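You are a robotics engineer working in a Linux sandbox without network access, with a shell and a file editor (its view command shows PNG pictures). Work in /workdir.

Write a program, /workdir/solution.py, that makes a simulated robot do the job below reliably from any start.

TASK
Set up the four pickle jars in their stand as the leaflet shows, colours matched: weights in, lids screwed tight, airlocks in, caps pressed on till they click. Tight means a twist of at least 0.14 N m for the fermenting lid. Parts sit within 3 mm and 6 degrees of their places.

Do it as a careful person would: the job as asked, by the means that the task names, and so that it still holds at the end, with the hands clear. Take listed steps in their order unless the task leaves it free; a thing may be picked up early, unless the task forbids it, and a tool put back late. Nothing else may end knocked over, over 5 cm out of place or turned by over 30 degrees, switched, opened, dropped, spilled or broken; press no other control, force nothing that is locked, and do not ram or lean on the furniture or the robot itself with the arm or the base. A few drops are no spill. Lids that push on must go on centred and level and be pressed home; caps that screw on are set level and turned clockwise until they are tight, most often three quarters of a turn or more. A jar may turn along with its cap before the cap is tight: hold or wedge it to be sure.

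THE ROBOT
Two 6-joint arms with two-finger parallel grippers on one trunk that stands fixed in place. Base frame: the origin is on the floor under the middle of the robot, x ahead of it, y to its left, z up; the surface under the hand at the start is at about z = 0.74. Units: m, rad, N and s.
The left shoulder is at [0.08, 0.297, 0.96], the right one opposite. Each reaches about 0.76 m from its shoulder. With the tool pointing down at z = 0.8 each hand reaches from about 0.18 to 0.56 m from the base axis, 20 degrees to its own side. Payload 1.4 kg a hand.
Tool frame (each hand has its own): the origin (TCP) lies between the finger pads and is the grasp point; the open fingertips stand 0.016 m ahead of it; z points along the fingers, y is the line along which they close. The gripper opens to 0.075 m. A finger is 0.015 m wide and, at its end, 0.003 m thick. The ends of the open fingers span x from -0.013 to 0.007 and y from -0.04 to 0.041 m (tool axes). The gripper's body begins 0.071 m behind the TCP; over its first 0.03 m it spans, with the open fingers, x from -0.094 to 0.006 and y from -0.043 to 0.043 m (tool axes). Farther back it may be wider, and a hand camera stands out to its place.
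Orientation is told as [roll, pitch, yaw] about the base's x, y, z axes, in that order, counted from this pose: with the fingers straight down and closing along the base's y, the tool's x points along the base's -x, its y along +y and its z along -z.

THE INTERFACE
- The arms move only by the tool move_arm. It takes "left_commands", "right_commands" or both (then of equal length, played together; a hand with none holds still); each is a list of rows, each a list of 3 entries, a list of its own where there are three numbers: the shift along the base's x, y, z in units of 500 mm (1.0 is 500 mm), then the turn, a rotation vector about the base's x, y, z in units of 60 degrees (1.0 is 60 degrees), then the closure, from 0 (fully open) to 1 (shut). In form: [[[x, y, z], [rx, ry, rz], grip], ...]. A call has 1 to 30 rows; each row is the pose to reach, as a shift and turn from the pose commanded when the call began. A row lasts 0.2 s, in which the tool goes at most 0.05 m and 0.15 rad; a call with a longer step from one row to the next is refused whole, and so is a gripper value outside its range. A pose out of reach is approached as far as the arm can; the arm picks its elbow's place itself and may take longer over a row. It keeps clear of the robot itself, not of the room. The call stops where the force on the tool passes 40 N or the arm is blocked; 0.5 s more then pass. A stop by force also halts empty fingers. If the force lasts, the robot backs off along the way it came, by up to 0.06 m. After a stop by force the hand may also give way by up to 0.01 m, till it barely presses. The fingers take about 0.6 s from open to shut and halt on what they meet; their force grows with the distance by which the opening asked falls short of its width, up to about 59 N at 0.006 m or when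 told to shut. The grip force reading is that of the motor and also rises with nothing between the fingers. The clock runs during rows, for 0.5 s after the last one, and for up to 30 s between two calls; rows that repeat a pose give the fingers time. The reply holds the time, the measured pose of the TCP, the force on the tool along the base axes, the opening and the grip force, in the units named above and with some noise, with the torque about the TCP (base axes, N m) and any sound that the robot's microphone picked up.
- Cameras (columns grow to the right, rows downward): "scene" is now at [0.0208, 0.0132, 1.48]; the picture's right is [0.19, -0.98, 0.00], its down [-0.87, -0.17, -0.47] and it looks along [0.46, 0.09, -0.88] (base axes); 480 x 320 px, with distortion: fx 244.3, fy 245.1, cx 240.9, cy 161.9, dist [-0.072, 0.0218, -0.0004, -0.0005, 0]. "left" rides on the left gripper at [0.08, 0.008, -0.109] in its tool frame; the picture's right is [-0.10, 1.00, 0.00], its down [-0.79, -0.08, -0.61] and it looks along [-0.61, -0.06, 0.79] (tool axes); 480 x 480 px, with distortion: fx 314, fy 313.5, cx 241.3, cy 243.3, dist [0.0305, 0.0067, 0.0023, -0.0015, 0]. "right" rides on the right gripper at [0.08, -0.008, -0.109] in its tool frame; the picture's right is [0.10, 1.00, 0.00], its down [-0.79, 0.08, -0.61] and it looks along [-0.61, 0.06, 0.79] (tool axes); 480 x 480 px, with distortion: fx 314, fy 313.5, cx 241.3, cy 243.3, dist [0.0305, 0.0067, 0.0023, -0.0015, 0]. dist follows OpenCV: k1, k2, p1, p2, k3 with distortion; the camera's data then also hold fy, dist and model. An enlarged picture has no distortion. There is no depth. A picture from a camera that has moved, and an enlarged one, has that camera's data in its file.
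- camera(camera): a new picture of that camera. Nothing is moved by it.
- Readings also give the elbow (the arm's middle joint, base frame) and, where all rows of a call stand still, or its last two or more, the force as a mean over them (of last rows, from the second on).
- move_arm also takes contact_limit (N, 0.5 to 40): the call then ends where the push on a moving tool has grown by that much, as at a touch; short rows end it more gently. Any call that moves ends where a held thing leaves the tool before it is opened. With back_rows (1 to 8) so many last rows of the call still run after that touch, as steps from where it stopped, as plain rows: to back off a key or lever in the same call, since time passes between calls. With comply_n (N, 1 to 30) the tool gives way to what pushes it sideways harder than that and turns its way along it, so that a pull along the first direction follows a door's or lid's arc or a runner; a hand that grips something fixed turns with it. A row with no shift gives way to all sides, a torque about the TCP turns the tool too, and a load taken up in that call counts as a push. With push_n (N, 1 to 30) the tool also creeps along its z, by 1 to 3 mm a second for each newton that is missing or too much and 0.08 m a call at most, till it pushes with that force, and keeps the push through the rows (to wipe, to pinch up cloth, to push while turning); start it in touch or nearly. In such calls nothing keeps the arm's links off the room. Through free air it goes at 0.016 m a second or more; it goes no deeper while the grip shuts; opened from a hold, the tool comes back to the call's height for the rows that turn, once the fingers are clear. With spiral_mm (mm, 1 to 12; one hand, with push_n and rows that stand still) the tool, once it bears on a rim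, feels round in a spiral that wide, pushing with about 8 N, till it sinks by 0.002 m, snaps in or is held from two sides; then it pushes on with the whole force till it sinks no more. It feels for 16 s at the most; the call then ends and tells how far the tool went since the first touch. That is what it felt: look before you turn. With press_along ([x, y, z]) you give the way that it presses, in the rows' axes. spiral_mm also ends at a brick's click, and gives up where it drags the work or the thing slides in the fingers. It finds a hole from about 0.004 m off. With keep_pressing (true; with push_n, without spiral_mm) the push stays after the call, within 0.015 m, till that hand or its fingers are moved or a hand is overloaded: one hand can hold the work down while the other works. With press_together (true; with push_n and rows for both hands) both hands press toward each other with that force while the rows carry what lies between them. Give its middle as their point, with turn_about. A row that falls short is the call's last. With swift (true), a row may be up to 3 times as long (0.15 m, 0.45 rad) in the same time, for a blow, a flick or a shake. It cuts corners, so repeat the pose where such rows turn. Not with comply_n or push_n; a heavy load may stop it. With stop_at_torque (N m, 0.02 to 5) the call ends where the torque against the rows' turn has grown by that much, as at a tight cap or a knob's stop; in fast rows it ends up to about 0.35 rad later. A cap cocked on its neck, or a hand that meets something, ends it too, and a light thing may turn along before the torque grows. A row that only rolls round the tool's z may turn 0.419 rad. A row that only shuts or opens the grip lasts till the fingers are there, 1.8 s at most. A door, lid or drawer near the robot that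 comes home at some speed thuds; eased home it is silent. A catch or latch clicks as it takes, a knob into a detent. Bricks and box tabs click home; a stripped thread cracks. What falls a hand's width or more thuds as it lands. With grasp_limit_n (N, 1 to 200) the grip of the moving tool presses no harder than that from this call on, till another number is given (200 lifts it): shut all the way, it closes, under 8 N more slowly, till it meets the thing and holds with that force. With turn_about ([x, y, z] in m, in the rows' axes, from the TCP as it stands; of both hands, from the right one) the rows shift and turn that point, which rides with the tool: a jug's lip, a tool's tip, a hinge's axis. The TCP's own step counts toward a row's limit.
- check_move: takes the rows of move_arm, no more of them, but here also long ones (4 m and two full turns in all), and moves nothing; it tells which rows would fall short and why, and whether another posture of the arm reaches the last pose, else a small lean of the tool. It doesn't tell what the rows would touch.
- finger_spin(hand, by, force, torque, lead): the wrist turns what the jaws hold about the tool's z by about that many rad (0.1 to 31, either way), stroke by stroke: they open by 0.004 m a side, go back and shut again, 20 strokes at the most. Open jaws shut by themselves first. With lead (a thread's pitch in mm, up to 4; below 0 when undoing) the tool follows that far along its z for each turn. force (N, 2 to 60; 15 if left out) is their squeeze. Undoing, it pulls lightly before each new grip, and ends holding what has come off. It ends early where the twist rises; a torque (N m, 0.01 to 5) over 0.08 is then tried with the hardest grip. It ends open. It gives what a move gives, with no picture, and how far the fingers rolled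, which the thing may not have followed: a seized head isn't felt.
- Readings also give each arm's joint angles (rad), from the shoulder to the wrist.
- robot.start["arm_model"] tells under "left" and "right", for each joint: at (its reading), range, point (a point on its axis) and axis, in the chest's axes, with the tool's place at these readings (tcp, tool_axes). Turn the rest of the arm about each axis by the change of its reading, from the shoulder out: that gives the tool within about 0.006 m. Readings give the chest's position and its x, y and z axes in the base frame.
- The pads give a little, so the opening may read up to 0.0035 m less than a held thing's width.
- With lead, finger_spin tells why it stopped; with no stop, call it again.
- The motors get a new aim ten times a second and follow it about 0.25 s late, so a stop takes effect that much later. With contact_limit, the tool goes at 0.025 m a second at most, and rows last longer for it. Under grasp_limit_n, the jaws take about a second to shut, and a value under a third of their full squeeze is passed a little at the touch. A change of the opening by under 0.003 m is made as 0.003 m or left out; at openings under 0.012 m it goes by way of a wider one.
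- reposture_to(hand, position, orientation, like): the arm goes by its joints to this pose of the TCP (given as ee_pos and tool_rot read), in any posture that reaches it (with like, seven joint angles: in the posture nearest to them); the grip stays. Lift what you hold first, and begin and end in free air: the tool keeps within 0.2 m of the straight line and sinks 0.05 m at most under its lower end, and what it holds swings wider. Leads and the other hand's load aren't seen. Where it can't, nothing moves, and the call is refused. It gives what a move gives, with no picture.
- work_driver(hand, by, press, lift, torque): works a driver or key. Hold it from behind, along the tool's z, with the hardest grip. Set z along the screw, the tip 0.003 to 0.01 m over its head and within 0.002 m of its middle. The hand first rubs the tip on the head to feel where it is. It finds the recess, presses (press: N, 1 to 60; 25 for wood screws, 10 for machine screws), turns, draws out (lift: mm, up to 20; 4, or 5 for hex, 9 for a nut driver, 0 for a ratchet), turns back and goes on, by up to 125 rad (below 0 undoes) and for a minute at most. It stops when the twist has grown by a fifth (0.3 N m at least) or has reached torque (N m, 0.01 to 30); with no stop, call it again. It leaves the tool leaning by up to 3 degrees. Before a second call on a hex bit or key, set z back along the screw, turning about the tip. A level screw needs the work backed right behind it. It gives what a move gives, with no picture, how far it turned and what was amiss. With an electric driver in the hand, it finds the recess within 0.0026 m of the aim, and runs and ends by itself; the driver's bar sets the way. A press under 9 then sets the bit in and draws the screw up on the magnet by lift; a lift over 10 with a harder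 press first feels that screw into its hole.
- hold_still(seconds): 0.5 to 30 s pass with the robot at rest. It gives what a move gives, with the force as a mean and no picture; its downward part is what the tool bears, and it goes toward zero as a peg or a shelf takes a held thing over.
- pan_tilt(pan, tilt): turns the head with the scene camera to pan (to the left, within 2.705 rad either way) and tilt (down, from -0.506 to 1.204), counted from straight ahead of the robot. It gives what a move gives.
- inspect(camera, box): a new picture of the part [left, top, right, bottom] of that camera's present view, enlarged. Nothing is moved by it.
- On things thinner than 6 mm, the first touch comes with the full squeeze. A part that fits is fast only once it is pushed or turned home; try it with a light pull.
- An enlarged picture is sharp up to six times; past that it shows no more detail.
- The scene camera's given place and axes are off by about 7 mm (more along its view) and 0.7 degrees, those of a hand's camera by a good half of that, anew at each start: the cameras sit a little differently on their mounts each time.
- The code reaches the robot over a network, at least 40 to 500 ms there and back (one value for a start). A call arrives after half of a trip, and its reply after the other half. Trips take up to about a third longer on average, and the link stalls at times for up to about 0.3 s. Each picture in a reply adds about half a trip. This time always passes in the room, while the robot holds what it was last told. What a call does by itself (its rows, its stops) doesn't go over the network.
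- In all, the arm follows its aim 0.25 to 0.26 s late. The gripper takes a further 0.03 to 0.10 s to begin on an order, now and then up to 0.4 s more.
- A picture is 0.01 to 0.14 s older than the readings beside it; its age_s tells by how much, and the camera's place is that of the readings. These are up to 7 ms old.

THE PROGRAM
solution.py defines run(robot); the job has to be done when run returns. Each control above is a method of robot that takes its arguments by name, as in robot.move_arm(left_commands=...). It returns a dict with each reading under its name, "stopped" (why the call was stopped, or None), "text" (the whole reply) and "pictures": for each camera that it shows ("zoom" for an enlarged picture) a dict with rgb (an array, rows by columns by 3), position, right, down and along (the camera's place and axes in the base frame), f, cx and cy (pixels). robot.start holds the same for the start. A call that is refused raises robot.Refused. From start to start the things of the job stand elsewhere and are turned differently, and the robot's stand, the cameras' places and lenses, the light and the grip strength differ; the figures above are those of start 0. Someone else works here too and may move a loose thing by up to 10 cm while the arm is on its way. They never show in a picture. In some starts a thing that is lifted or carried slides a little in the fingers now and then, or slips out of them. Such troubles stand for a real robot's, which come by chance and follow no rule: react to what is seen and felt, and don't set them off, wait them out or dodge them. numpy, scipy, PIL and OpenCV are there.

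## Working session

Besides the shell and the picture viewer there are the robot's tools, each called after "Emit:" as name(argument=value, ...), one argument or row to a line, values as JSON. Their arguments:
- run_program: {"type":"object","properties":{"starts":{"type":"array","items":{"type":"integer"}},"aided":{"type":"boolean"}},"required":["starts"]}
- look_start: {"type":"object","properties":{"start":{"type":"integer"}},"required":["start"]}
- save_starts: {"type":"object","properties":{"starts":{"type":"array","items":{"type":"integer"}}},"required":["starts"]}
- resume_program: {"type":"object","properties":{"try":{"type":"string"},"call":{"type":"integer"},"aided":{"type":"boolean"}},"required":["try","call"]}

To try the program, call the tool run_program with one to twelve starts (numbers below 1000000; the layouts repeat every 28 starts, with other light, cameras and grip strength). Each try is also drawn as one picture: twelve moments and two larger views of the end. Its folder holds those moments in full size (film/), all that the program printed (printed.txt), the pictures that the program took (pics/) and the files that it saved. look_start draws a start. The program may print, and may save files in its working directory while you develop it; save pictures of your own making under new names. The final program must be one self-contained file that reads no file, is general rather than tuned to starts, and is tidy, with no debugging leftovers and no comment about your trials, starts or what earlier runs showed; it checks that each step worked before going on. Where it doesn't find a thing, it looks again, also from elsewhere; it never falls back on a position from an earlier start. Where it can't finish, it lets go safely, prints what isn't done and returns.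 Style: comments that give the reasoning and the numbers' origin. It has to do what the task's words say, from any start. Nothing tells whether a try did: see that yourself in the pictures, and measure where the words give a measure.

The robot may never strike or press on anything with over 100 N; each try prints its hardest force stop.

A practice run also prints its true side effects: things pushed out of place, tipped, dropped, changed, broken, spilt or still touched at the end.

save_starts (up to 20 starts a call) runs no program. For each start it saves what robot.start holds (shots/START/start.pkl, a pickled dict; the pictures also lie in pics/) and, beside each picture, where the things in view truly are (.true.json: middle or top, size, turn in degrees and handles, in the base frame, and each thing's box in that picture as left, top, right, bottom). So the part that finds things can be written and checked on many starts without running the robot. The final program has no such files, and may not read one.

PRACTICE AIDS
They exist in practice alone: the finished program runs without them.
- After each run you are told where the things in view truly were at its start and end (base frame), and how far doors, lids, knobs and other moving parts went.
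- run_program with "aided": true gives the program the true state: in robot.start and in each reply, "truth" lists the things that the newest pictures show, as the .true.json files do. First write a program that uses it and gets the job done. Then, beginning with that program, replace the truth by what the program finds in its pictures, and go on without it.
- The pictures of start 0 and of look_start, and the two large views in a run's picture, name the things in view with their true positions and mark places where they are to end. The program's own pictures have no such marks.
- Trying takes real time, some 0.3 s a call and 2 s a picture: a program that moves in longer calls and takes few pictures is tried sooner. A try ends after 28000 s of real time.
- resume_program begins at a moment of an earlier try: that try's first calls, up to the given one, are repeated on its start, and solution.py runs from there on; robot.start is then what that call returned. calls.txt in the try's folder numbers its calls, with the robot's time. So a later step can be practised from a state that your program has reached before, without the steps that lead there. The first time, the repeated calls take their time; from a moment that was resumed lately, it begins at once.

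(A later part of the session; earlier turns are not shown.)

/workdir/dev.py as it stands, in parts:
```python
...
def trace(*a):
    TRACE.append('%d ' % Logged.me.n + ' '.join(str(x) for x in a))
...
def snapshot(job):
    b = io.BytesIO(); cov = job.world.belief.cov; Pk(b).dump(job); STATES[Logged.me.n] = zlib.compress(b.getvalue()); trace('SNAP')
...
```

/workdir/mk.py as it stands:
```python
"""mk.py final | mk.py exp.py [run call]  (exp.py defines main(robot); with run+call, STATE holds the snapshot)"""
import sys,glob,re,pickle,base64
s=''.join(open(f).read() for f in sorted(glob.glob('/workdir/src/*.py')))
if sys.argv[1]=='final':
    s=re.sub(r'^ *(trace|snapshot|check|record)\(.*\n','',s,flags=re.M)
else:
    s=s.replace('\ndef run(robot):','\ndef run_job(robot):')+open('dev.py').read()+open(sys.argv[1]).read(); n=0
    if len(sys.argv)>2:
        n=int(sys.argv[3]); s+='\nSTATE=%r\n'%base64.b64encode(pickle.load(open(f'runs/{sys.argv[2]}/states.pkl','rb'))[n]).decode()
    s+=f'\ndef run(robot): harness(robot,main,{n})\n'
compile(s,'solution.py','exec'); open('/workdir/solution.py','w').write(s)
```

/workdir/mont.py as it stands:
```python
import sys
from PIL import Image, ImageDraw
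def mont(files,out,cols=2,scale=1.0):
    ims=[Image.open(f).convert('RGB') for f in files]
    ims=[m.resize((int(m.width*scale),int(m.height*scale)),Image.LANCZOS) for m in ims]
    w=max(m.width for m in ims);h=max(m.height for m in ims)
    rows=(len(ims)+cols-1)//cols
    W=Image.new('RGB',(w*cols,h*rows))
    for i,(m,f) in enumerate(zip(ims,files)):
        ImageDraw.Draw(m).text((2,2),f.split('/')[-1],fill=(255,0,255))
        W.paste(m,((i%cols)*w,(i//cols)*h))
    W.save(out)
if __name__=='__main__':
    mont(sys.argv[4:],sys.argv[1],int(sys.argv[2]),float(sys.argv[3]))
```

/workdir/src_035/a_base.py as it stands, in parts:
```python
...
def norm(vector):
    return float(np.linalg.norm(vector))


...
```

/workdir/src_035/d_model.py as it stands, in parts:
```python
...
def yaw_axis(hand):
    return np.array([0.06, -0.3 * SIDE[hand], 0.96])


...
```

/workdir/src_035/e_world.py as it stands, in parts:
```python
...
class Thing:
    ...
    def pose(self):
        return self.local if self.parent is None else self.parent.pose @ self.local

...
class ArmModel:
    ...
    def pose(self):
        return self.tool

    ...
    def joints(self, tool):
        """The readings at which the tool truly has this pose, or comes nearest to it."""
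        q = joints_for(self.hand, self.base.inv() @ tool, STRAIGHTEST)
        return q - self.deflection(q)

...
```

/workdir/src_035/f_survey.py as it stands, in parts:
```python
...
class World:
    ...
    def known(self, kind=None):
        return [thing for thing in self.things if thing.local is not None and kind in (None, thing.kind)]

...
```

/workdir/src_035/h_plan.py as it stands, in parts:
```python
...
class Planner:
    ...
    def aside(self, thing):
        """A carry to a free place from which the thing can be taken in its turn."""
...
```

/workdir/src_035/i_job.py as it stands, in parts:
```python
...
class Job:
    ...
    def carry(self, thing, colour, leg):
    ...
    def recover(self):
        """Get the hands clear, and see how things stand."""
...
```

```bash
cd /workdir && grep -v "^ *trace(" src/g_control.py; sed -n '/^class Posture/,$p' src/d_model.py
```

```text
# ------------------------------------------------------------------------------------------------
# Moving an arm. Its joints are soft springs with friction, so each command is the wanted angle,
# plus the lag that friction will cause, plus the wind-up that gives a wanted force.
# ------------------------------------------------------------------------------------------------

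STIFFNESS = np.array([80.0, 80, 80, 10, 10, 10])  # N m per rad, from pressing on the table
# From moves in free air: how far each joint stops short (rad, and rad per N m that it bears), and how exactly.
LAG, LAG_PER_TORQUE = np.array([3, 2.5, 1.5, 5, 3, 2.5]) * 1e-3, 1.1e-3
SCATTER = np.array([1.5, 3, 4, 4, 2, 2]) * 1e-3
# How far (m) the command may lie off the tool when a call ends; beyond, the robot calls the arm blocked.
STILL_STRAY, TURNING_STRAY = 0.08, 0.13
SUBSETS = [list(some) for count in range(1, 7) for some in itertools.combinations(range(6), count)]


class Mishap(Exception):
    """A step did not go as planned; the job looks again and goes on from what it finds."""


class NoWay(Mishap):
    """There is no free way to a pose; nothing has moved."""


class Arm(ArmModel):
    def __init__(self, world, hand, reading):
        super().__init__(world.belief, hand, reading)
        self.world, self.aim, self.aim_known = world, self.read_pose(reading), True
        self.command, self.closure, self.push, self.sounds = self.q, 0.0, 0.0, ""
        self.held = self.grasp = None
        self.point = np.zeros(3)  # where, in the tool's frame, loads and pushes act
        self.slant = 0.0  # how far a push may lean away from the wrist: newtons outward for each one down
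        self.way = np.zeros(6)  # from -1 to 1: which way each joint is leaning on its friction
        self.friction = np.ones(6)  # of each joint, against the usual

    def send(self, commands, **options):
        """Play these joint commands, a row each, with more rows where a step would be too long."""
        poses, last = [], self.aim
        for command in commands:
            step = last.twist_to(Posture(self.hand, command).tool)
            parts = int(max(norm(step[:3]) / 0.042, norm(step[3:]) / 0.13)) + 1  # within a row's 0.05 m and 0.15 rad
            poses += [last.nudged(step * (i + 1) / parts) for i in range(parts)]
            last = poses[-1]
        self.command = commands[-1]
        for first in range(0, len(poses), 30):
            twists = [self.aim.twist_to(pose) for pose in poses[first:first + 30]]
            rows = [[list(twist[:3] / 0.5), list(twist[3:] / (60 * DEG)), self.closure] for twist in twists]
            reply = self.world.robot.move_arm(**{self.hand + "_commands": rows}, **options)
            self.world.read(reply)
            self.aim = self.aim.nudged(twists[-1])
            self.sounds += str(reply.get("heard", ""))
            if reply["stopped"] or "out of reach" in reply["text"]:
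                self.aim, self.command, self.aim_known = self.read_pose(reply), self.q, False
                self.way[:] = self.push = self.slant = 0.0
                raise Mishap(reply["stopped"] or f"a pose was out of the {self.hand} arm's reach")

    def wind_up(self, q, push):
        """What the joints need beyond q to bear the load, and to push down with so many newtons."""
        posture = Posture(self.hand, q)
        point = posture.tool(self.point)
        lever = point - posture.points[3]
        outward = unit(lever * [1, 1, 0]) * min(self.slant, norm(lever[:2]) / max(-lever[2], 0.01))
        return (self.load * UP + push * (outward - UP)) @ posture.slopes(point)[:3] / STIFFNESS

    def most_push(self, stray):
        """The push at which the command lies so far off the tool."""
        off = Posture(self.hand, self.q + self.wind_up(self.q, 20.0)).tool.p - Posture(self.hand, self.q).tool.p
        return 20.0 * stray / norm(off)

    def pushes(self, force, stray, rows=0):
        """A push for each row: by 3 N a row to force, held for a moment, then eased to what may last."""
        change = 3.0 * np.arange(1, 1 + max(rows, int(abs(force - self.push) / 3) + 1 + 2 * (force > 0)))
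        easing = np.arange(force - 3, self.most_push(stray) - 3, -3.0)
        return np.r_[self.push + np.clip(force - self.push, -change, change), easing]

    def paced(self, rows, most):
        """Rows are put in between where shoulder or elbow would turn by over most (rad), since they lag unevenly.
        An elbow that is straightened fast sets the whole arm swinging, so that is done slowly."""
        rows = np.vstack([np.r_[self.q, self.push], rows])
        stretching, paced = rows[:, 2].min() < STRETCHED, []
        for a, b in zip(rows, rows[1:]):
            elbow = 0.035 if stretching and min(a[2], b[2]) < 1.0 else most
            paced += list(np.linspace(a, b, 2 + int(max(abs(b[1] - a[1]) / most, abs(b[2] - a[2]) / elbow)))[1:])
        return paced

    def drive(self, path, push=0.0, free=True, most=0.15):
        """Go through these joint readings. In free air, where the arm ends tells its friction."""
        commands, last = [], self.q
        for row in self.paced(np.c_[path, np.broadcast_to(push, len(path))], most):
            q, self.push = row[:6], row[6]
            self.way = np.clip(self.way + (q - last) / 0.002, -1, 1)
            lag = LAG + LAG_PER_TORQUE * np.abs(Posture(self.hand, q).gravity(self.load))
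            commands.append(np.clip(q + self.way * self.friction * lag + self.wind_up(q, self.push), END_LOW, END_HIGH))
            last = q
        record("from", self.hand, self.q, np.array(path), np.array(commands), self.load, push, free)
        self.send(commands + commands[-1:])
        self.slant *= self.push > 0
        record("to", self.hand, self.q, self.force, self.torque, self.way.copy())
        if free:
            short = np.clip((last - self.q) * np.trunc(self.way) / lag, -1, 1)
            self.friction = np.clip(self.friction + 0.1 * short, 0.5, 2.0)

    def follow(self, tools, **options):
        self.drive([self.joints(tool) for tool in tools], **options)

    def glide(self, goal, pace=0.012, **options):
        """A short, straight move of the tool, slower at both ends."""
        twist = self.tool.twist_to(goal)
        parts = eased(max(norm(twist[:3]) / pace, norm(twist[3:]) / 0.08))
        self.follow([self.tool.nudged(twist * part) for part in parts], most=5 * pace, **options)

    def shift(self, by, **options):
        self.glide(self.tool.moved(by), **options)

    def settle(self, local, goal, across, upright=0.002):
        """Bring a frame that rides with the tool (local) to goal, within across (m) sideways.

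        A joint that slips stops a little anywhere, so only those are moved that gain more than they add."""
        goal = self.attainable(goal @ local.inv()) @ local
        scale = 1 / np.array([across, across, upright, DEG, DEG, 3 * DEG])
        for _ in range(9):
            now = self.tool @ local
            error = scale * now.twist_to(goal)
            if norm(error) < 1.3:
                break
            slopes = scale[:, None] * self.posture.slopes(self.base.inv()(now.p))
            best, least = None, error @ error
            for some in SUBSETS:
                step = np.zeros(6)
                step[some] = np.linalg.lstsq(slopes[:, some], error, rcond=None)[0]
                cost = (norm(error - slopes @ step) ** 2 + norm(slopes[:, some] * SCATTER[some]) ** 2
                        + step @ step / 0.05 ** 2)
                if cost < least:
                    best, least = step, cost
            if best is None:
                break
            self.way = np.sign(best)
            self.drive([self.q + best])

    def press(self, force):
        """Push straight down from where the tool is with so many newtons."""
        self.way[:] = 0
        pushes = self.pushes(force, STILL_STRAY)
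        self.drive([self.q] * len(pushes), push=pushes, free=False)

    def sink(self, force, most):
        """Push down until the tool goes no deeper, or by most (m); going down uses the wind-up, so it is renewed."""
        floor = self.tool.p[2] - most
        for _ in range(5):
            height = self.tool.p[2]
            self.press(force)
            if height - self.tool.p[2] < 0.001 or self.tool.p[2] < floor:
                break

    def rest(self, seconds):
        self.world.read(self.world.robot.hold_still(seconds=seconds))

    def open_to(self, width):
        self.closure = float(np.clip(1 - width / FULL_WIDTH, 0, 1))
        self.send([self.command] * 3)

    def grip(self, force):
        self.closure = 1.0
        self.send([self.command] * 7, grasp_limit_n=force)

    def heard_click(self):
        return "snap" in self.sounds or "click" in self.sounds

    def find_aim(self):
        """After a stop, the commanded pose is known only roughly; a move by joints sets it anew."""
        if not self.aim_known:
            self.aim = Posture(self.hand, self.q).tool
            angles = Rotation.from_matrix(self.aim.R @ TOOL_DOWN).as_euler("xyz")
            reply = self.world.robot.reposture_to(hand=self.hand, position=list(self.aim.p), orientation=list(angles))
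            self.world.read(reply)
            self.aim_known = True


def eased(steps):
    """Shares of a way, about that many, closer together at both ends."""
    count = int(np.ceil(steps * 1.3 + 0.5))
    part = np.arange(1, count + 1) / count
    return part - 0.6 * np.sin(2 * np.pi * part) / (2 * np.pi) * (count > 2)
class Posture:
    """Where the joints and the tool are at these joint angles."""

    def __init__(self, hand, q):
        self.q, s = q, SIDE[hand]
        yawed = about(2, s * q[0])
        upper = yawed @ about(1, q[1])
        fore = upper @ about(1, q[2] - np.pi / 2)
        pitched = fore @ about(1, q[3] - np.pi / 2)
        swung = pitched @ about(0, -s * (q[4] - np.pi / 2))
        self.points = np.cumsum([yaw_axis(hand), yawed[:, 0] * SHOULDER_AHEAD, upper[:, 2] * UPPER_ARM,
                                 fore @ FOREARM, -pitched[:, 2] * WRIST_DROP, np.zeros(3)], axis=0)
        self.axes = np.array([s * UP] + [yawed[:, 1]] * 3 + [-s * pitched[:, 0], -s * swung[:, 2]])
        R = swung @ about(2, -s * q[5]) @ TOOL_DOWN
        self.tool = Pose(self.points[5] - R @ WRIST_IN_TOOL, R)

    def slopes(self, point):
        """The twist at a point of the tool for a radian of each joint (in columns)."""
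        return np.vstack([np.cross(self.axes, point - self.points).T, self.axes.T])

    def gravity(self, load):
        """Gravity's torque about each joint, with a load (N) at the TCP."""
        places = np.vstack([self.points[2:5], (self.points[5] + self.tool.p) / 2, self.tool.p])
        beyond = np.arange(6)[:, None] <= np.array([1, 2, 3, 5, 5])
        levers = ((places - self.points[:, None]) * (beyond * np.r_[9.81 * MASSES, load])[..., None]).sum(1)
        return self.axes[:, 1] * levers[:, 0] - self.axes[:, 0] * levers[:, 1]


def joints_for(hand, tool, least_elbow=0.0):
    """The joint angles, elbow up, that give this pose. One that is too far away is drawn inward."""
    s = SIDE[hand]
    wrist = tool(WRIST_IN_TOOL) - yaw_axis(hand)
    yaw = np.arctan2(wrist[1], wrist[0])
    R = about(2, -yaw) @ tool.R
    sway, pitch = np.arcsin(np.clip(R[1, 2], -1, 1)), np.arctan2(-R[0, 2], -R[2, 2])
    out = np.hypot(*wrist[:2]) - SHOULDER_AHEAD + WRIST_DROP * np.sin(pitch)
    up = wrist[2] + WRIST_DROP * np.cos(pitch)
    fore, straight = norm(FOREARM), np.arctan2(FOREARM[2], FOREARM[0])
    squares, product = UPPER_ARM ** 2 + fore ** 2, 2 * UPPER_ARM * fore
    out = min(out, np.sqrt(max(squares + product * np.cos(max(least_elbow - straight, 0)) - up ** 2, 0)))
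    bend = np.arccos(np.clip((out ** 2 + up ** 2 - squares) / product, -1, 1))
    shoulder = np.arctan2(out, up) - np.arctan2(fore * np.sin(bend), UPPER_ARM + fore * np.cos(bend))
    elbow = bend + straight
    rest = about(0, -sway) @ about(1, -pitch) @ R @ TOOL_DOWN
    return np.array([s * yaw, shoulder, elbow, pitch + np.pi - shoulder - elbow, np.pi / 2 - s * sway,
                     -s * np.arctan2(rest[1, 0], rest[0, 0])])


def leaning(heading, tilt):
    """Tool axes with the fingers closing level, and leaning by tilt from straight down toward heading."""
    return about(2, heading) @ about(1, -tilt) @ TOOL_DOWN


def lattice(xs, ys, zs):
    return np.array(list(itertools.product(xs, ys, zs)), float)


def finger_points(width, side, margin=0.0):
    """Points along the edges of one finger, a wedge that grows from its tip, in the tool's frame."""
    rings = []
    for z, back in FINGER_EDGE:
        xs = np.linspace(back - margin, 0.007 + margin, 2 + int(-back / 0.018))
        ys = width / 2 + np.array([-margin, 0.003 + 0.33 * (0.016 - z) + margin])
        rings.append(lattice(xs, side * ys, [z + margin]))
    return np.vstack(rings)


# The gripper's body, the camera and its stalk, as points on their hulls, from the same picture.
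BODY = np.vstack([lattice(np.linspace(-0.096, 0.007, 6), np.linspace(-0.063, 0.063, 7), [-0.056]),
                  lattice(np.linspace(-0.096, 0.007, 4), (-0.04, 0, 0.04), [-0.085])])
CAMERA = {hand: np.array([(x, y - 0.008 * side, z) for y in (-0.013, 0.013)
                          for x, z in ((0.068, -0.122), (0.084, -0.105), (0.1, -0.119), (0.084, -0.135))])
          for hand, side in SIDE.items()}
BRACKET = lattice((-0.015, 0.005, 0.025, 0.045), (-0.012, 0.012), (-0.115, -0.127))
BULK = {hand: np.vstack([BODY, CAMERA[hand], BRACKET]) for hand in SIDE}
LINK_RADIUS = 0.045
# The plate that carries the arms: its top front corner, as far as check_move keeps a hand off it, and its hull.
PLATE_CORNER = np.array([0.165, 0.43, 0.87])
PLATE = lattice((0.05, 0.11, 0.175), np.linspace(-0.38, 0.38, 20), (0.83, 0.853))
```

```bash
cd /workdir && tail -130 runs/035_start321/calls.txt | awk '{printf "%s:%d:%s ", $1,$2,substr($4,1,1)}'; echo; cat xs.py; cat xf.py; sed -n '/^class ArmModel/,$p' src/e_world.py | grep -v "^ *trace(" | sed -n '/def posture_for/,/def hulls/p'; grep -n "STRETCHED *=\|END_LOW\b.*=\|^LOW\|^JOINT" src/*.py
```

```text
856:1389:i 857:1390:m 858:1391:m 859:1393:m 860:1394:m 861:1396:m 862:1397:m 863:1399:m 864:1401:m 865:1402:m 866:1402:i 867:1403:i 868:1410:m 869:1411:m 870:1417:m 871:1417:i 872:1417:i 873:1419:m 874:1419:i 875:1421:m 876:1422:m 877:1422:i 878:1423:m 879:1424:m 880:1425:m 881:1428:m 882:1430:m 883:1430:i 884:1434:m 885:1434:i 886:1435:i 887:1436:m 888:1436:i 889:1436:i 890:1438:m 891:1439:m 892:1440:m 893:1441:m 894:1442:m 895:1443:m 896:1444:m 897:1445:m 898:1446:m 899:1448:m 900:1450:m 901:1451:m 902:1452:m 903:1452:i 904:1453:i 905:1454:m 906:1455:m 907:1457:m 908:1457:i 909:1458:i 910:1460:m 911:1460:i 912:1460:i 913:1461:m 914:1463:m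 915:1463:i 916:1464:m 917:1466:m 918:1467:m 919:1469:m 920:1471:m 921:1473:m 922:1474:m 923:1475:i 924:1475:i 925:1484:m 926:1484:i 927:1484:i 928:1484:i 929:1485:i 930:1485:i 931:1485:i 932:1491:i 933:1491:i 934:1491:i 935:1491:i 936:1492:i 937:1492:i 938:1498:i 939:1498:i 940:1498:i 941:1498:i 942:1498:i 943:1499:i 944:1505:i 945:1505:i 946:1505:i 947:1505:i 948:1505:i 949:1506:i 950:1511:i 951:1512:i 952:1512:i 953:1512:i 954:1512:i 955:1512:i 956:1518:i 957:1518:i 958:1518:i 959:1519:i 960:1519:i 961:1519:i 962:1525:i 963:1525:i 964:1525:i 965:1525:i 966:1526:i 967:1526:i 968:1532:i 969:1532:i 970:1532:i 971:1532:i 972:1532:i 973:1533:i 974:1539:i 975:1539:i 976:1539:i 977:1539:i 978:1539:i 979:1540:i 980:1546:i 981:1546:i 982:1546:i 983:1546:i 984:1547:i 985:1547:i 
# dev test: only the farthest weight with a rolled grip, or the far lids by the grommet; each is carried aside
def main(robot):
    j=Job(robot); j.recover(); w=j.world; snapshot(j)
    we=max(w.known('weight'),key=lambda t:norm((t.pose.p-yaw_axis('left'))[:2]))
    things=[we] if we.pose.p[0]>0.71 else [t for t in w.known('lid') if t.pose.p[0]>0.64]
    _all=Planner.all_grasps
    def only(s,t):
        G=_all(s,t)
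        return G if t.holder or t.set_aside else [g for g in G if (g.hold.roll if t.kind=='weight' else g.hold.width<0.03)]
    Planner.all_grasps=only
    for t in things:
      for i in range(3):
        try:
            if not j.sure: j.recover()
            if t.local is None or t.set_aside: break
            leg=j.planner.aside(t)
            print(t,leg and (leg.grasp,leg.grasp.hold.roll,round(float(leg.cost),1),leg.pose.p.round(3)))
            if not leg: break
            j.carry(t,None,leg); break
        except j.troubles as e:
            trace('MISHAP',e); print(e); j.sure=False
_take=Job.take
def take(s,thing,grasp):
    arm=grasp.arm; w=s.world
    trace('REP pre',w.robot.n+1,(arm.tool.inv()(thing.pose(UP*grasp.hold.height))*1e3).round(1))
    w.enlarge(arm,[140,130,340,330])
    try: _take(s,thing,grasp)
    finally: trace('REP post',w.robot.n+1,arm.width); w.enlarge(arm,[140,130,340,330])
Job.take=take
_sd=Job.set_down
def sd(s,thing,leg):
    trace('REP held',s.world.robot.n+1,thing.local.z.round(2),(thing.local(UP*leg.grasp.hold.height)*1e3).round(1)); s.world.enlarge(thing.holder,[140,130,340,330]); _sd(s,thing,leg)
Job.set_down=sd
def main(robot): run_job(robot)
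    def posture_for(self, tool, slack):
        """The arm's posture with the tool at this pose, or None if a joint is over slack beyond its bounds."""
        q = joints_for(self.hand, self.base.inv() @ tool)
        read = q - self.errors[6:12]
        if q[2] > JOINT_LOW[2] - slack and (read > JOINT_LOW - slack).all() and (read < JOINT_HIGH + slack).all():
            return Posture(self.hand, q)
        return None

    def frame(self):
        joint = both(self.base.R) @ self.posture.slopes(self.posture.tool.p)
        block = np.c_[carried(np.eye(6), self.tool.p - yaw_axis(self.hand)), joint,
                      joint * self.posture.gravity(self.load), joint, np.zeros((6, 6))]
        return self.tool, self.belief.slopes(self.slot, block)

    def mount_slopes(self, block):
        return self.belief.slopes(slice(self.slot.stop - 6, self.slot.stop), block)

    def view(self):
        tool, slopes = self.frame()
        eye = tool @ self.mount
        return eye, carried(slopes, eye.p - tool.p) + self.mount_slopes(both(tool.R))

    def hulls(self, with_links):
src/d_model.py:12:END_LOW, END_HIGH = np.array([-2.55, -1.52, 0.34, -1.52, 0.05, -2.04]), np.array([2.55, 2.04, 3.04, 1.525, 3.09, 2.04])
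src/d_model.py:13:JOINT_LOW, JOINT_HIGH = END_LOW + [0.14, 0.14, 0.08, 0.14, 0.14, 0.14], END_HIGH - [0.14, 0.1, 0.14, 0.04, 0.14, 0.1]
src/d_model.py:15:STRAIGHTEST, STRETCHED = 0.38, 0.6
```

```bash
cd /workdir && nproc; cat fk.py; sed -n '/^class ArmModel/,/def posture_for/p' src/e_world.py | grep -v "^ *trace("; sed -n 8,16p src/d_model.py
```

```text
2
"""kinematic fake: tests planning/logic, no vision. fk.py N (saved layout) or RUN (state after begin)"""
from sn import *
import glob
class Fake:
    Refused=RuntimeError
    def __init__(s,start):
        s.start=start; s.r={k:v for k,v in s.start.items() if k!='pictures'}; s.calls=0; s.rows=0; s.goal=None; s.w=0; s.maxpush=0
    def move_arm(s,**k):
        s.calls+=1
        for h in SIDE:
            rows=k.get(h+'_commands')
            if not rows: continue
            h0=h
            s.rows+=len(rows); a=s.job.world.arms[h]; last=np.zeros(6)
            for r in rows:
                t=np.r_[np.array(r[0])*0.5,np.array(r[1])*60*DEG]
                assert norm((t-last)[:3])<0.05 and norm(rotvec(rot(t[3:])@rot(last[3:]).T))<0.15,(t,last); last=t
            q=s.goal if s.goal is not None else a.q; s.goal=None
            p=Posture(h,q).tool
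            s.r[h+'_ee_pos']=p.p; s.r[h+'_tool_rot']=Rotation.from_matrix(p.R@TOOL_DOWN).as_euler('xyz')
            s.r[h+'_width']=s.w if rows[-1][2]==1 else 0.075*(1-rows[-1][2]); s.r[h+'_ft_torque']=[0,0,0.3*(s.job.doubted is not None and s.job.doubted.turned>5.5)]
        return dict(s.r,stopped=None,text='',heard='snap' if s.maxpush>12 else '')
_drive=Arm.drive
def drive(self,path,*a,**k):
    self.world.robot.goal=path[-1]; self.world.robot.maxpush=np.max(k.get('push',0)); _drive(self,path,*a,**k)
Arm.drive=drive
def layout(n):
    T=[]
    for f in glob.glob(f'shots/{n}/pics/*.true.json'):
        for t in json.load(open(f))['things']:
            if not any(u['centre']==t['centre'] for u in T): T.append(t)
    return T
def make(n):
    if n.isdigit():
        R=Fake(pickle.load(open(f'shots/{n}/start.pkl','rb'))); j=Job(R); W=j.world; R.job=j
        j.park(W.arms.values())
        for k,c,p in truth_scene(layout(n)):
            t=next(t for t in W.things if t.kind==k and t.local is None and (c is None or t.colour==c)); t.put(p,np.zeros((6,6)))
    else:
        run,_,k=n.partition('@'); k=int(k or min(pickle.load(open(f'runs/{run}/states.pkl','rb')))); j=state(run,k); L=log(run)
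        R=Fake(next(L[i][2] for i in range(k,0,-1) if 'left_ee_pos' in L[i][2])); j.robot=j.world.robot=R; R.job=j
    for a in j.world.arms.values(): a.slant=0.0
    for t in j.world.things: t.turned=getattr(t,"turned",0.0); t.misses=0; t.set_aside=False
    if j.world.rack and j.world.rack.top>0.765: j.world.rack.top=0.758; k=np.argmin(j.world.rack.half); j.world.rack.half[k]=0.022; j.world.rack.middle[0]+=0.004
    if j.world.leaflet: j.world.leaflet.lean=0.5
    j.look=lambda arm,things,*a,**k:{t:True for t in things}
    _take=j.take
    def take(thing,g): R.w=g.hold.width; return _take(thing,g)
    j.take=take
    return R,j
def trial(n):
    R,j=make(n); t0=time.time(); out=[]
    _app=j.approach; _sd=j.set_down
    def app(t,g,tool): out.append(f"{'s' if t.seat else t.kind[0]}{g.arm.hand[0].upper()}{g.tilt/DEG:.0f}"); return _app(t,g,tool)
    def sd(t,l): out[-1]+="*"; return _sd(t,l)
    j.approach=app; j.set_down=sd
    for kind in SEAT:
        try:
            for _ in range(20):
                if j.open_places(kind): j.step(kind); j.planner.tried.clear()
        except Mishap as e:
            left=[t.pose.p[:2].round(3) for t in j.world.known(kind) if not t.seat]
            if left: out.append(f'!! {e} {left}')
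    return f"{n} {' '.join(out)} | {R.calls} {R.rows} {round(time.time()-t0)}s"
if __name__=='__main__':
    from multiprocessing import Pool
    for line in Pool(min(8,len(sys.argv)-1)).imap(trial,sys.argv[1:]): print(line)
class ArmModel:
    """Where a hand truly is. errors: a twist of the arm's base, each joint's offset, its give under
    torque, and a play that is new whenever that joint has moved; the camera's mount comes last. Usual
    values and spreads are from fitting this model to pictures of the table from many postures."""
    PLAY = np.array([0.12, 0.07, 0.07, 0.1, 0.1, 0.1]) * DEG

    def __init__(self, belief, hand, reading):
        self.belief, self.hand, self.load, self.gain = belief, hand, 0.0, np.ones(3)
        self.errors, self.tips = np.zeros(24), []
        self.errors[4] = -1.0 * DEG
        self.errors[12:18] = np.array([0, 0.04, 0.08, 0.3, 0.15, 0.15]) * DEG
        sigmas = np.r_[0.012, 0.005, 0.005, np.array([0.4, 0.5, 0.4, 0.6, 0.6, 0.6, 2.8, 2.8, 2.8]) * DEG,
                       0.6 * self.errors[12:18], self.PLAY, [0.004] * 3, [0.4 * DEG] * 3]
        self.slot = belief.add(self, sigmas)
        self.q = joints_for(hand, self.read_pose(reading))
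        self.mount = self.read_pose(reading).inv() @ Picture(reading["pictures"][hand]).told
        self.read(reading)

    def read_pose(self, reading):
        R = Rotation.from_euler("xyz", reading[self.hand + "_tool_rot"]).as_matrix()
        return Pose(reading[self.hand + "_ee_pos"], R @ TOOL_DOWN)

    def read(self, reading):
        q = joints_for(self.hand, self.read_pose(reading))
        keep = np.exp(-np.maximum(np.abs(q - self.q) - 0.001, 0) / 0.03)
        self.errors[18:] *= keep
        start = self.slot.start
        self.belief.fade(slice(start + 18, start + 24), keep, np.diag((1 - keep ** 2) * self.PLAY ** 2))
        self.q, self.width = q, reading[self.hand + "_width"]
        self.force, self.torque = (np.array(reading[self.hand + key]) for key in ("_ft_force", "_ft_torque"))
        self.correct(np.zeros(30))

    def correct(self, change):
        self.errors += change[:24]
        self.mount = self.mount.nudged(change[24:])
        self.base = Pose().turned_about(yaw_axis(self.hand), self.errors[3:6]).moved(self.errors[:3])
        self.posture = Posture(self.hand, self.q + self.deflection(self.q))
        self.tool = self.base @ self.posture.tool

    @property
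    def pose(self):
        return self.tool

    def deflection(self, q):
        return self.errors[6:12] + self.errors[12:18] * Posture(self.hand, q).gravity(self.load) + self.errors[18:]

    def joints(self, tool):
        """The readings at which the tool truly has this pose, or comes nearest to it."""
        q = joints_for(self.hand, self.base.inv() @ tool, STRAIGHTEST)
        return q - self.deflection(q)

    def attainable(self, tool, elbow=STRAIGHTEST):
        """This pose, drawn inward if the elbow would be straighter than that."""
        return self.base @ Posture(self.hand, joints_for(self.hand, self.base.inv() @ tool, elbow)).tool

    def is_stretched(self, tool):
        return joints_for(self.hand, self.base.inv() @ tool)[2] < STRETCHED

    def posture_for(self, tool, slack):
SIDE = {"left": -1, "right": 1}
SHOULDER_AHEAD, UPPER_ARM, FOREARM, WRIST_DROP = 0.02, 0.264, np.array([0.245, 0, 0.06]), 0.074
WRIST_IN_TOOL = np.array([-0.044, 0, -0.1663])
# The ends of travel, and the bounds that plans keep to: these leave room for corrections and wind-up.
END_LOW, END_HIGH = np.array([-2.55, -1.52, 0.34, -1.52, 0.05, -2.04]), np.array([2.55, 2.04, 3.04, 1.525, 3.09, 2.04])
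JOINT_LOW, JOINT_HIGH = END_LOW + [0.14, 0.14, 0.08, 0.14, 0.14, 0.14], END_HIGH - [0.14, 0.1, 0.14, 0.04, 0.14, 0.1]
# The elbow is straight at 0.24 rad. Near that it has to turn far for a short step of the tool.
STRAIGHTEST, STRETCHED = 0.38, 0.6
MASSES = np.array([1.25, 0.6, 0.75, 0.6])  # kg, estimated, at elbow, wrist pitch, wrist yaw and hand
```

```bash
cd /workdir && cat > xs.py <<'E'
# dev test: only the farthest airlock; it is carried aside
def main(robot):
    j=Job(robot); j.recover(); w=j.world; snapshot(j)
    t=max(w.known('airlock'),key=lambda t:norm((t.pose.p-yaw_axis('left'))[:2]))
    for i in range(3):
        try:
            if not j.sure: j.recover()
            if t.local is None or t.set_aside: break
            leg=j.planner.aside(t)
            print(t,t.pose.p.round(3),leg and (leg.grasp,leg.grasp.hold[:2],leg.grasp.hold.roll,round(float(leg.cost),1),leg.grasp.arm.joints(leg.pick).round(2)))
            if not leg: break
            j.carry(t,None,leg); break
        except j.troubles as e:
            trace('MISHAP',e); print(str(e)[:80]); j.sure=False
E
python3 mk.py xs.py; python3 mont.py /tmp/m.png 3 0.8 runs/035_start312/pics/75{1,2,6}_zoom.png
```

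```text
(no output)
```

View /tmp/m.png

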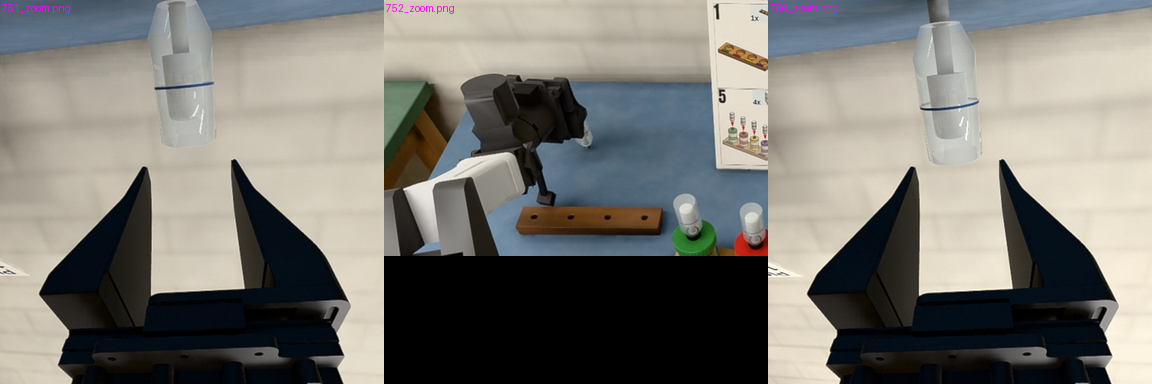

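Emit:
run_program(
  starts=[312,200,228],
)

```text
start 312: the program ran to its end; ended at 114 s after 62 calls; force stops 0; side effects: none; picture: runs/036_start312/film.png
truly, at the start (base frame, m): pickle stand middle [0.488, 0.044, 0.753], turned -100.0 degrees; fermenting cabbage jar middle [0.55, -0.207, 0.787], turned 72.0 degrees; pickling weight middle [0.339, 0.252, 0.751], turned 116.0 degrees; airlock middle [0.535, 0.298, 0.777], turned 137.0 degrees; fermenting radish jar middle [0.536, 0.391, 0.787], turned 32.0 degrees; pickling weight middle [0.401, 0.467, 0.751], turned -176.0 degrees; airlock middle [0.799, 0.426, 0.777], turned -117.0 degrees; fermenting carrot jar middle [0.568, -0.36, 0.787], turned 18.0 degrees; pickling weight middle [0.526, 0.585, 0.751], turned 122.0 degrees; airlock middle [0.631, 0.216, 0.777], turned 120.0 degrees; fermenting beetroot jar middle [0.721, 0.29, 0.787], turned 44.0 degrees; pickling weight middle [0.41, 0.362, 0.751], turned -51.0 degrees; airlock middle [0.364, 0.544, 0.777], turned 149.0 degrees; fermenting lid middle [0.642, -0.046, 0.753], turned 158.0 degrees; airlock cap middle [0.646, -0.237, 0.746], turned 28.0 degrees; fermenting lid middle [0.343, -0.149, 0.753], turned 161.0 degrees
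truly, at the end (base frame, m): pickle stand middle [0.488, 0.044, 0.753], turned -100.0 degrees; fermenting cabbage jar middle [0.55, -0.207, 0.787], turned 72.0 degrees; pickling weight middle [0.339, 0.252, 0.751], turned 116.0 degrees; airlock middle [0.535, 0.298, 0.777], turned 137.0 degrees; fermenting radish jar middle [0.536, 0.391, 0.787], turned 32.0 degrees; pickling weight middle [0.401, 0.467, 0.751], turned -176.0 degrees; airlock middle [0.857, 0.465, 0.755], turned -55.0 degrees; fermenting carrot jar middle [0.568, -0.36, 0.787], turned 18.0 degrees; pickling weight middle [0.526, 0.585, 0.751], turned 122.0 degrees; airlock middle [0.631, 0.216, 0.777], turned 120.0 degrees; fermenting beetroot jar middle [0.721, 0.29, 0.787], turned 44.0 degrees; pickling weight middle [0.41, 0.362, 0.751], turned -51.0 degrees; airlock middle [0.364, 0.544, 0.777], turned 149.0 degrees; fermenting lid middle [0.642, -0.046, 0.753], turned 158.0 degrees; airlock cap middle [0.646, -0.237, 0.746], turned 28.0 degrees; fermenting lid middle [0.343, -0.149, 0.753], turned 161.0 degrees
airlock [0.8   0.419 0.74 ] (left 76, (0.07, 0.0), 0, 16.7, array([-0.09,  1.52,  0.52, -0.18,  1.92,  0.09]))
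the grip on the airlock is 1 mm wide
airlock [0.819 0.435 0.74 ] None

start 200: the program ran to its end; ended at 110 s after 55 calls; force stops 0; side effects: none; picture: runs/036_start200/film.png
truly, at the start (base frame, m): pickle stand middle [0.488, 0.044, 0.753], turned -100.0 degrees; fermenting cabbage jar middle [0.55, -0.207, 0.787], turned 72.0 degrees; pickling weight middle [0.339, 0.252, 0.751], turned 116.0 degrees; airlock middle [0.535, 0.298, 0.777], turned 137.0 degrees; fermenting radish jar middle [0.536, 0.391, 0.787], turned 32.0 degrees; pickling weight middle [0.401, 0.467, 0.751], turned -176.0 degrees; airlock middle [0.799, 0.426, 0.777], turned -117.0 degrees; fermenting carrot jar middle [0.568, -0.36, 0.787], turned 18.0 degrees; pickling weight middle [0.526, 0.585, 0.751], turned 122.0 degrees; airlock middle [0.631, 0.216, 0.777], turned 120.0 degrees; fermenting beetroot jar middle [0.721, 0.29, 0.787], turned 44.0 degrees; pickling weight middle [0.41, 0.362, 0.751], turned -51.0 degrees; airlock middle [0.364, 0.544, 0.777], turned 149.0 degrees; fermenting lid middle [0.642, -0.046, 0.753], turned 158.0 degrees; airlock cap middle [0.646, -0.237, 0.746], turned 28.0 degrees; fermenting lid middle [0.343, -0.149, 0.753], turned 161.0 degrees
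truly, at the end (base frame, m): pickle stand middle [0.488, 0.044, 0.753], turned -100.0 degrees; fermenting cabbage jar middle [0.55, -0.207, 0.787], turned 72.0 degrees; pickling weight middle [0.339, 0.252, 0.751], turned 116.0 degrees; airlock middle [0.535, 0.298, 0.777], turned 137.0 degrees; fermenting radish jar middle [0.536, 0.391, 0.787], turned 32.0 degrees; pickling weight middle [0.401, 0.467, 0.751], turned -176.0 degrees; airlock middle [0.874, 0.43, 0.755], turned -87.0 degrees; fermenting carrot jar middle [0.568, -0.36, 0.787], turned 18.0 degrees; pickling weight middle [0.526, 0.585, 0.751], turned 122.0 degrees; airlock middle [0.631, 0.216, 0.777], turned 120.0 degrees; fermenting beetroot jar middle [0.721, 0.29, 0.787], turned 44.0 degrees; pickling weight middle [0.41, 0.362, 0.751], turned -51.0 degrees; airlock middle [0.364, 0.544, 0.777], turned 149.0 degrees; fermenting lid middle [0.642, -0.046, 0.753], turned 158.0 degrees; airlock cap middle [0.646, -0.237, 0.746], turned 28.0 degrees; fermenting lid middle [0.343, -0.149, 0.753], turned 161.0 degrees
airlock [0.778 0.42  0.74 ] (left 76, (0.07, 0.0), 0, 13.2, array([-0.09,  1.49,  0.59, -0.22,  1.91,  0.09]))
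the grip on the airlock is 1 mm wide
airlock [0.817 0.424 0.755] None

start 228: the program ran to its end; ended at 111 s after 53 calls; force stops 0; side effects: none; picture: runs/036_start228/film.png
truly, at the start (base frame, m): pickle stand middle [0.488, 0.044, 0.753], turned -100.0 degrees; fermenting cabbage jar middle [0.55, -0.207, 0.787], turned 72.0 degrees; pickling weight middle [0.339, 0.252, 0.751], turned 116.0 degrees; airlock middle [0.535, 0.298, 0.777], turned 137.0 degrees; fermenting radish jar middle [0.536, 0.391, 0.787], turned 32.0 degrees; pickling weight middle [0.401, 0.467, 0.751], turned -176.0 degrees; airlock middle [0.799, 0.426, 0.777], turned -117.0 degrees; fermenting carrot jar middle [0.568, -0.36, 0.787], turned 18.0 degrees; pickling weight middle [0.526, 0.585, 0.751], turned 122.0 degrees; airlock middle [0.631, 0.216, 0.777], turned 120.0 degrees; fermenting beetroot jar middle [0.721, 0.29, 0.787], turned 44.0 degrees; pickling weight middle [0.41, 0.362, 0.751], turned -51.0 degrees; airlock middle [0.364, 0.544, 0.777], turned 149.0 degrees; fermenting lid middle [0.642, -0.046, 0.753], turned 158.0 degrees; airlock cap middle [0.646, -0.237, 0.746], turned 28.0 degrees; fermenting lid middle [0.343, -0.149, 0.753], turned 161.0 degrees
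truly, at the end (base frame, m): pickle stand middle [0.488, 0.044, 0.753], turned -100.0 degrees; fermenting cabbage jar middle [0.55, -0.207, 0.787], turned 72.0 degrees; pickling weight middle [0.339, 0.252, 0.751], turned 116.0 degrees; airlock middle [0.535, 0.298, 0.777], turned 137.0 degrees; fermenting radish jar middle [0.536, 0.391, 0.787], turned 32.0 degrees; pickling weight middle [0.401, 0.467, 0.751], turned -176.0 degrees; airlock middle [0.913, 0.413, 0.755], turned -45.0 degrees; fermenting carrot jar middle [0.568, -0.36, 0.787], turned 18.0 degrees; pickling weight middle [0.526, 0.585, 0.751], turned 122.0 degrees; airlock middle [0.631, 0.216, 0.777], turned 120.0 degrees; fermenting beetroot jar middle [0.721, 0.29, 0.787], turned 44.0 degrees; pickling weight middle [0.41, 0.362, 0.751], turned -51.0 degrees; airlock middle [0.364, 0.544, 0.777], turned 149.0 degrees; fermenting lid middle [0.642, -0.046, 0.753], turned 158.0 degrees; airlock cap middle [0.646, -0.237, 0.746], turned 28.0 degrees; fermenting lid middle [0.343, -0.149, 0.753], turned 161.0 degrees
airlock [0.81  0.433 0.74 ] (left 78, (0.07, 0.0), 0, 27.7, array([-0.09,  1.56,  0.46, -0.19,  1.92,  0.09]))
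the grip on the airlock is 0 mm wide
airlock [0.964 0.462 0.755] None
```

```bash
cd /workdir && for s in 312 200 228; do echo == $s; grep -n "PLAN\|left airlock\|MISHAP\|settle\|check" runs/036_start$s/trace.txt | sed -n '/PLAN/,/MISHAP/p' | cut -c1-170 | head -14; done; ls runs/036_start312 | tr '\n' ' '; cat sn.py | head -40; grep -n "def check" -A14 dev.py
```

```text
== 312
256:36 PLAN airlock [0.7996 0.4189 0.74  ] None left 76 False 16.67 False
258:39     left airlock 220 0.82 0.84 [ 6.8  1.9 -0.8  0.  -0.1 -0. ]
267:43     left airlock 213 0.94 0.77 [ 7.9  3.6 -0.8 -0.2  0.4  0. ]
277:52   settled [ 2.2  0.3  8.2 -0.1 -0.7 -1.3]
278:53 MISHAP the grip on the airlock is 1 mm wide
== 200
254:36 PLAN airlock [0.7778 0.4202 0.74  ] None left 76 False 13.21 False
256:39     left airlock 131 0.49 0.77 [ 7.6  0.2 -1.5  0.1  0.1 -0.1]
264:42     left airlock 209 0.76 0.78 [ 5.7  1.1 -1.3 -0.2  0.5 -0. ]
267:45     left airlock 214 1.0 0.71 [ 6.3  3.   0.7 -0.1 -0.3  0. ]
268:45   settled [-0.4  1.  -1.6 -0.3  0.7  0.1]
269:46 MISHAP the grip on the airlock is 1 mm wide
== 228
262:36 PLAN airlock [0.8102 0.4334 0.74  ] None left 78 False 27.73 False
264:39     left airlock 209 0.94 0.77 [ 4.4  0.2  0.7 -0.1  0.1 -0.1]
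273:43     left airlock 199 1.0 0.76 [ 6.  -0.1 -0.6 -0.4  0.8 -0. ]
274:43   settled [-0.7 -1.1 -1.1 -0.1  0.4 -0.1]
275:44 MISHAP the grip on the airlock is 0 mm wide
calls.txt film film.png log.pkl p0004.jpg p0005.jpg p0006.jpg p0007.jpg p0008.jpg p0009.jpg p0010.jpg p0012.jpg p0014.jpg p0016.jpg p0018.jpg p0020.jpg p0022.jpg p0025.jpg p0027.jpg p0029.jpg p0031.jpg p0033.jpg p0035.jpg p0039.jpg p0040.jpg p0043.jpg p0057.jpg p0058.jpg p0059.jpg p0060.jpg p0061.jpg p0062.jpg pics printed.txt records.pkl solution.py states.pkl trace.txt """offline access to a run's snapshots, pictures and log"""
from dv import *
import dv,io,zlib
dv.record=dv.check=dv.snapshot=lambda *a:None
class Un(pickle.Unpickler):
    def persistent_load(s,i): return None if i=='ROBOT' else getattr(dv,i)
def state(run,n):
    S=pickle.load(open(f'runs/{run}/states.pkl','rb')); return Un(io.BytesIO(zlib.decompress(S[n]))).load()
def log(run): return {n:(name,k,d) for n,name,k,d in pickle.load(open(f'runs/{run}/log.pkl','rb'))}
def data(run,n,L=None):
    d=dict(list((L or log(run))[n][2]['pictures'].values())[0]); d['rgb']=cv2.imread(f'runs/{run}/p{n:04d}.jpg')[...,::-1].copy(); return d
class End(Exception): pass
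class Replay:
    """serves a run's logged replies in order; the calls must come in the same order"""
    Refused=RuntimeError
    def __init__(s,run,n=0,last=10**9):
        s.run,s.L,s.n,s.last=run,log(run),n,last
        if n==0:
            s.start=s.L[0][2]
            for c,p in s.start['pictures'].items(): p['rgb']=np.zeros((320 if c=='scene' else 480,480,3),np.uint8)
        Replay.me=s
    def __getattr__(s,name):
        def call(**k):
            s.n+=1
            if s.n not in s.L or s.n>s.last: raise End()
            nm,kk,d=s.L[s.n]; assert nm==name,(s.n,nm,name)
            if name in('inspect','camera'): return dict(d,pictures={list(d['pictures'])[0]:data(s.run,s.n,s.L)})
            return d
        return call
def truth(L):
    T=[]
    for n in sorted(L):
        for t in L[n][2].get('truth') or []:
            if not any(norm(np.array(u['centre'])-t['centre'])<0.02 for u in T): T.append(t)
    return T
def errors(W,T):
    E=[];P=[]
    for t in W.known():
        m=t.pose((0,-0.007,0.0135)) if t.kind=='stand' else t.middle
        x=min(T,key=lambda x:norm(np.array(x['centre'])-m))
40:def check(things):
41-    """aided only: estimate minus truth (mm), with the stand's own error for reference"""
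42-    T = next((d['truth'] for _, _, _, d in Logged.me.log[::-1] if d.get('truth')), None)
43-    if not T: return
44-    out = []
45-    for t in things:
46-        c = [x for x in T if t.kind == x['name'].split()[-1]]
47-        if not c: continue
48-        m = t.pose((0, -0.007, 0.0135)) if t.kind == 'stand' else t.middle
49-        x = min(c, key=lambda x: norm(np.array(x['centre']) - m))
50-        if norm(np.array(x['centre']) - m) < 0.03: out.append(f"{t} {np.round((m - x['centre']) * 1e3, 1)} z {x['centre'][2]} tilt {x['tilt']}/{np.degrees(np.arccos(min(1, t.pose.z[2]))):.1f}")
51-    trace('  TRUTH', '; '.join(out))
52-RECORDS = []
53-def record(*a):
54-    RECORDS.append((Logged.me.n,) + a); pickle.dump(RECORDS, open('records.pkl', 'wb')) if len(RECORDS) % 10 == 0 else None
```

```bash
cd /workdir && cat > solution.py <<'E'
import numpy as np
def show(tag, r):
    print(tag, r.get('stopped'), [np.round(r[k], 3).tolist() for k in ('left_ee_pos', 'left_tool_rot', 'left_joint angles', 'left_elbow', 'left_ft_force', 'left_width')])
def run(robot):
    show('start', robot.start); print(robot.start.get('text', '')[:260])
    r = robot.hold_still(seconds=1.5); show('rest', r)
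    try:
        r = robot.reposture_to(hand='left', position=list(r['left_ee_pos']), orientation=list(r['left_tool_rot'])); show('reposture', r)
    except robot.Refused as e: print(e)
    r = robot.hold_still(seconds=1.0); show('rest', r)
E
sed -n 700,714p runs/035_start312/calls.txt | tr '\n' ';'
```

```text
700 1105.3 s move_arm;701 1106.7 s move_arm;702 1106.7 s inspect;703 1107.7 s move_arm;704 1108.7 s move_arm;705 1109.7 s move_arm;706 1110.7 s move_arm;707 1111.7 s move_arm;708 1114.4 s move_arm;709 1117.1 s move_arm;710 1119.1 s hold_still;711 1120.0 s reposture_to;712 1122.2 s move_arm;713 1122.9 s hold_still;714 1123.6 s move_arm;
```

Emit:
resume_program(
  try="035_start312",
  call=709,
)

```text
start 312: the program ran to its end; ended at 1122 s after 3 calls; force stops 0; side effects: pk lock1 is still touched; picture: runs/037_start312/film.png
truly, at the start (base frame, m): pickle stand middle [0.488, 0.044, 0.753], turned -100.0 degrees; fermenting cabbage jar middle [0.55, -0.207, 0.787], turned 72.0 degrees; pickling weight middle [0.339, 0.252, 0.751], turned 116.0 degrees; airlock middle [0.535, 0.298, 0.777], turned 137.0 degrees; fermenting radish jar middle [0.536, 0.391, 0.787], turned 32.0 degrees; pickling weight middle [0.401, 0.467, 0.751], turned -176.0 degrees; airlock middle [0.799, 0.426, 0.777], turned -117.0 degrees; fermenting carrot jar middle [0.568, -0.36, 0.787], turned 18.0 degrees; pickling weight middle [0.526, 0.585, 0.751], turned 122.0 degrees; airlock middle [0.631, 0.216, 0.777], turned 120.0 degrees; fermenting beetroot jar middle [0.721, 0.29, 0.787], turned 44.0 degrees; pickling weight middle [0.41, 0.362, 0.751], turned -51.0 degrees; airlock middle [0.364, 0.544, 0.777], turned 149.0 degrees; fermenting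 lid middle [0.642, -0.046, 0.753], turned 158.0 degrees; airlock cap middle [0.646, -0.237, 0.746], turned 28.0 degrees; fermenting lid middle [0.343, -0.149, 0.753], turned 161.0 degrees
truly, at the end (base frame, m): pickle stand middle [0.488, 0.044, 0.753], turned -100.0 degrees; fermenting cabbage jar middle [0.516, 0.176, 0.798], turned 78.0 degrees; pickling weight middle [0.516, 0.176, 0.832], turned 67.0 degrees; airlock middle [0.502, 0.088, 0.884], turned 112.0 degrees; fermenting radish jar middle [0.502, 0.088, 0.798], turned -38.0 degrees; pickling weight middle [0.486, 0.0, 0.832], turned 41.0 degrees; airlock middle [0.824, 0.434, 0.863], turned -117.0 degrees; fermenting carrot jar middle [0.485, 0.0, 0.798], turned 8.0 degrees; airlock middle [0.485, 0.0, 0.884], turned 93.0 degrees; fermenting beetroot jar middle [0.47, -0.091, 0.798], turned -12.0 degrees; pickling weight middle [0.501, 0.088, 0.832], turned -120.0 degrees; airlock middle [0.516, 0.176, 0.884], turned 96.0 degrees; fermenting lid middle [0.516, 0.176, 0.846], turned 16.0 degrees; airlock cap middle [0.646, -0.237, 0.746], turned 28.0 degrees; fermenting lid middle [0.502, 0.088, 0.846], turned 66.0 degrees; airlock cap middle [0.386, -0.231, 0.746], turned -39.0 degrees
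start stopped in row 8 (left hand): the arm was blocked; the commanded pose is now the measured one [[0.817, 0.433, 0.974], [1.854, -1.517, -1.929], [-0.239, 1.489, 0.0, 0.194, -0.127, 1.257, -0.047], [0.335, 0.367, 0.982], [1.4, -0.6, 2.8], 0.029]
clock: 1117.1
left_ee_pos: [0.8167, 0.4333, 0.9736]
left_tool_rot: [1.854, -1.517, -1.929]
left_ft_force: [1.4, -0.6, 2.8]
left_ft_torque: [-0.01, -0.01, 0.01]
left_width: 0.0289
left_gripper_force: 26.0
left_joint angles: [-0.239, 1.489, 0.0, 0.194, -0.127, 1
rest None [[0.815, 0.433, 0.944], [0.607, -1.515, -0.682], [-0.239, 1.501, 0.0, 0.223, -0.106, 1.257, -0.047], [0.335, 0.367, 0.978], [1.2, 0.1, 0.9], 0.029]
reposture None [[0.807, 0.431, 0.88], [-0.07, -1.393, -0.011], [-0.239, 1.529, 0.0, 0.304, -0.073, 1.257, -0.045], [0.336, 0.367, 0.971], [-7.5, -1.5, -1.0], 0.029]
rest None [[0.809, 0.432, 0.888], [-0.017, -1.419, -0.059], [-0.239, 1.539, 0.0, 0.269, -0.079, 1.258, -0.047], [0.336, 0.367, 0.968], [-1.2, -1.0, -2.7], 0.029]
```

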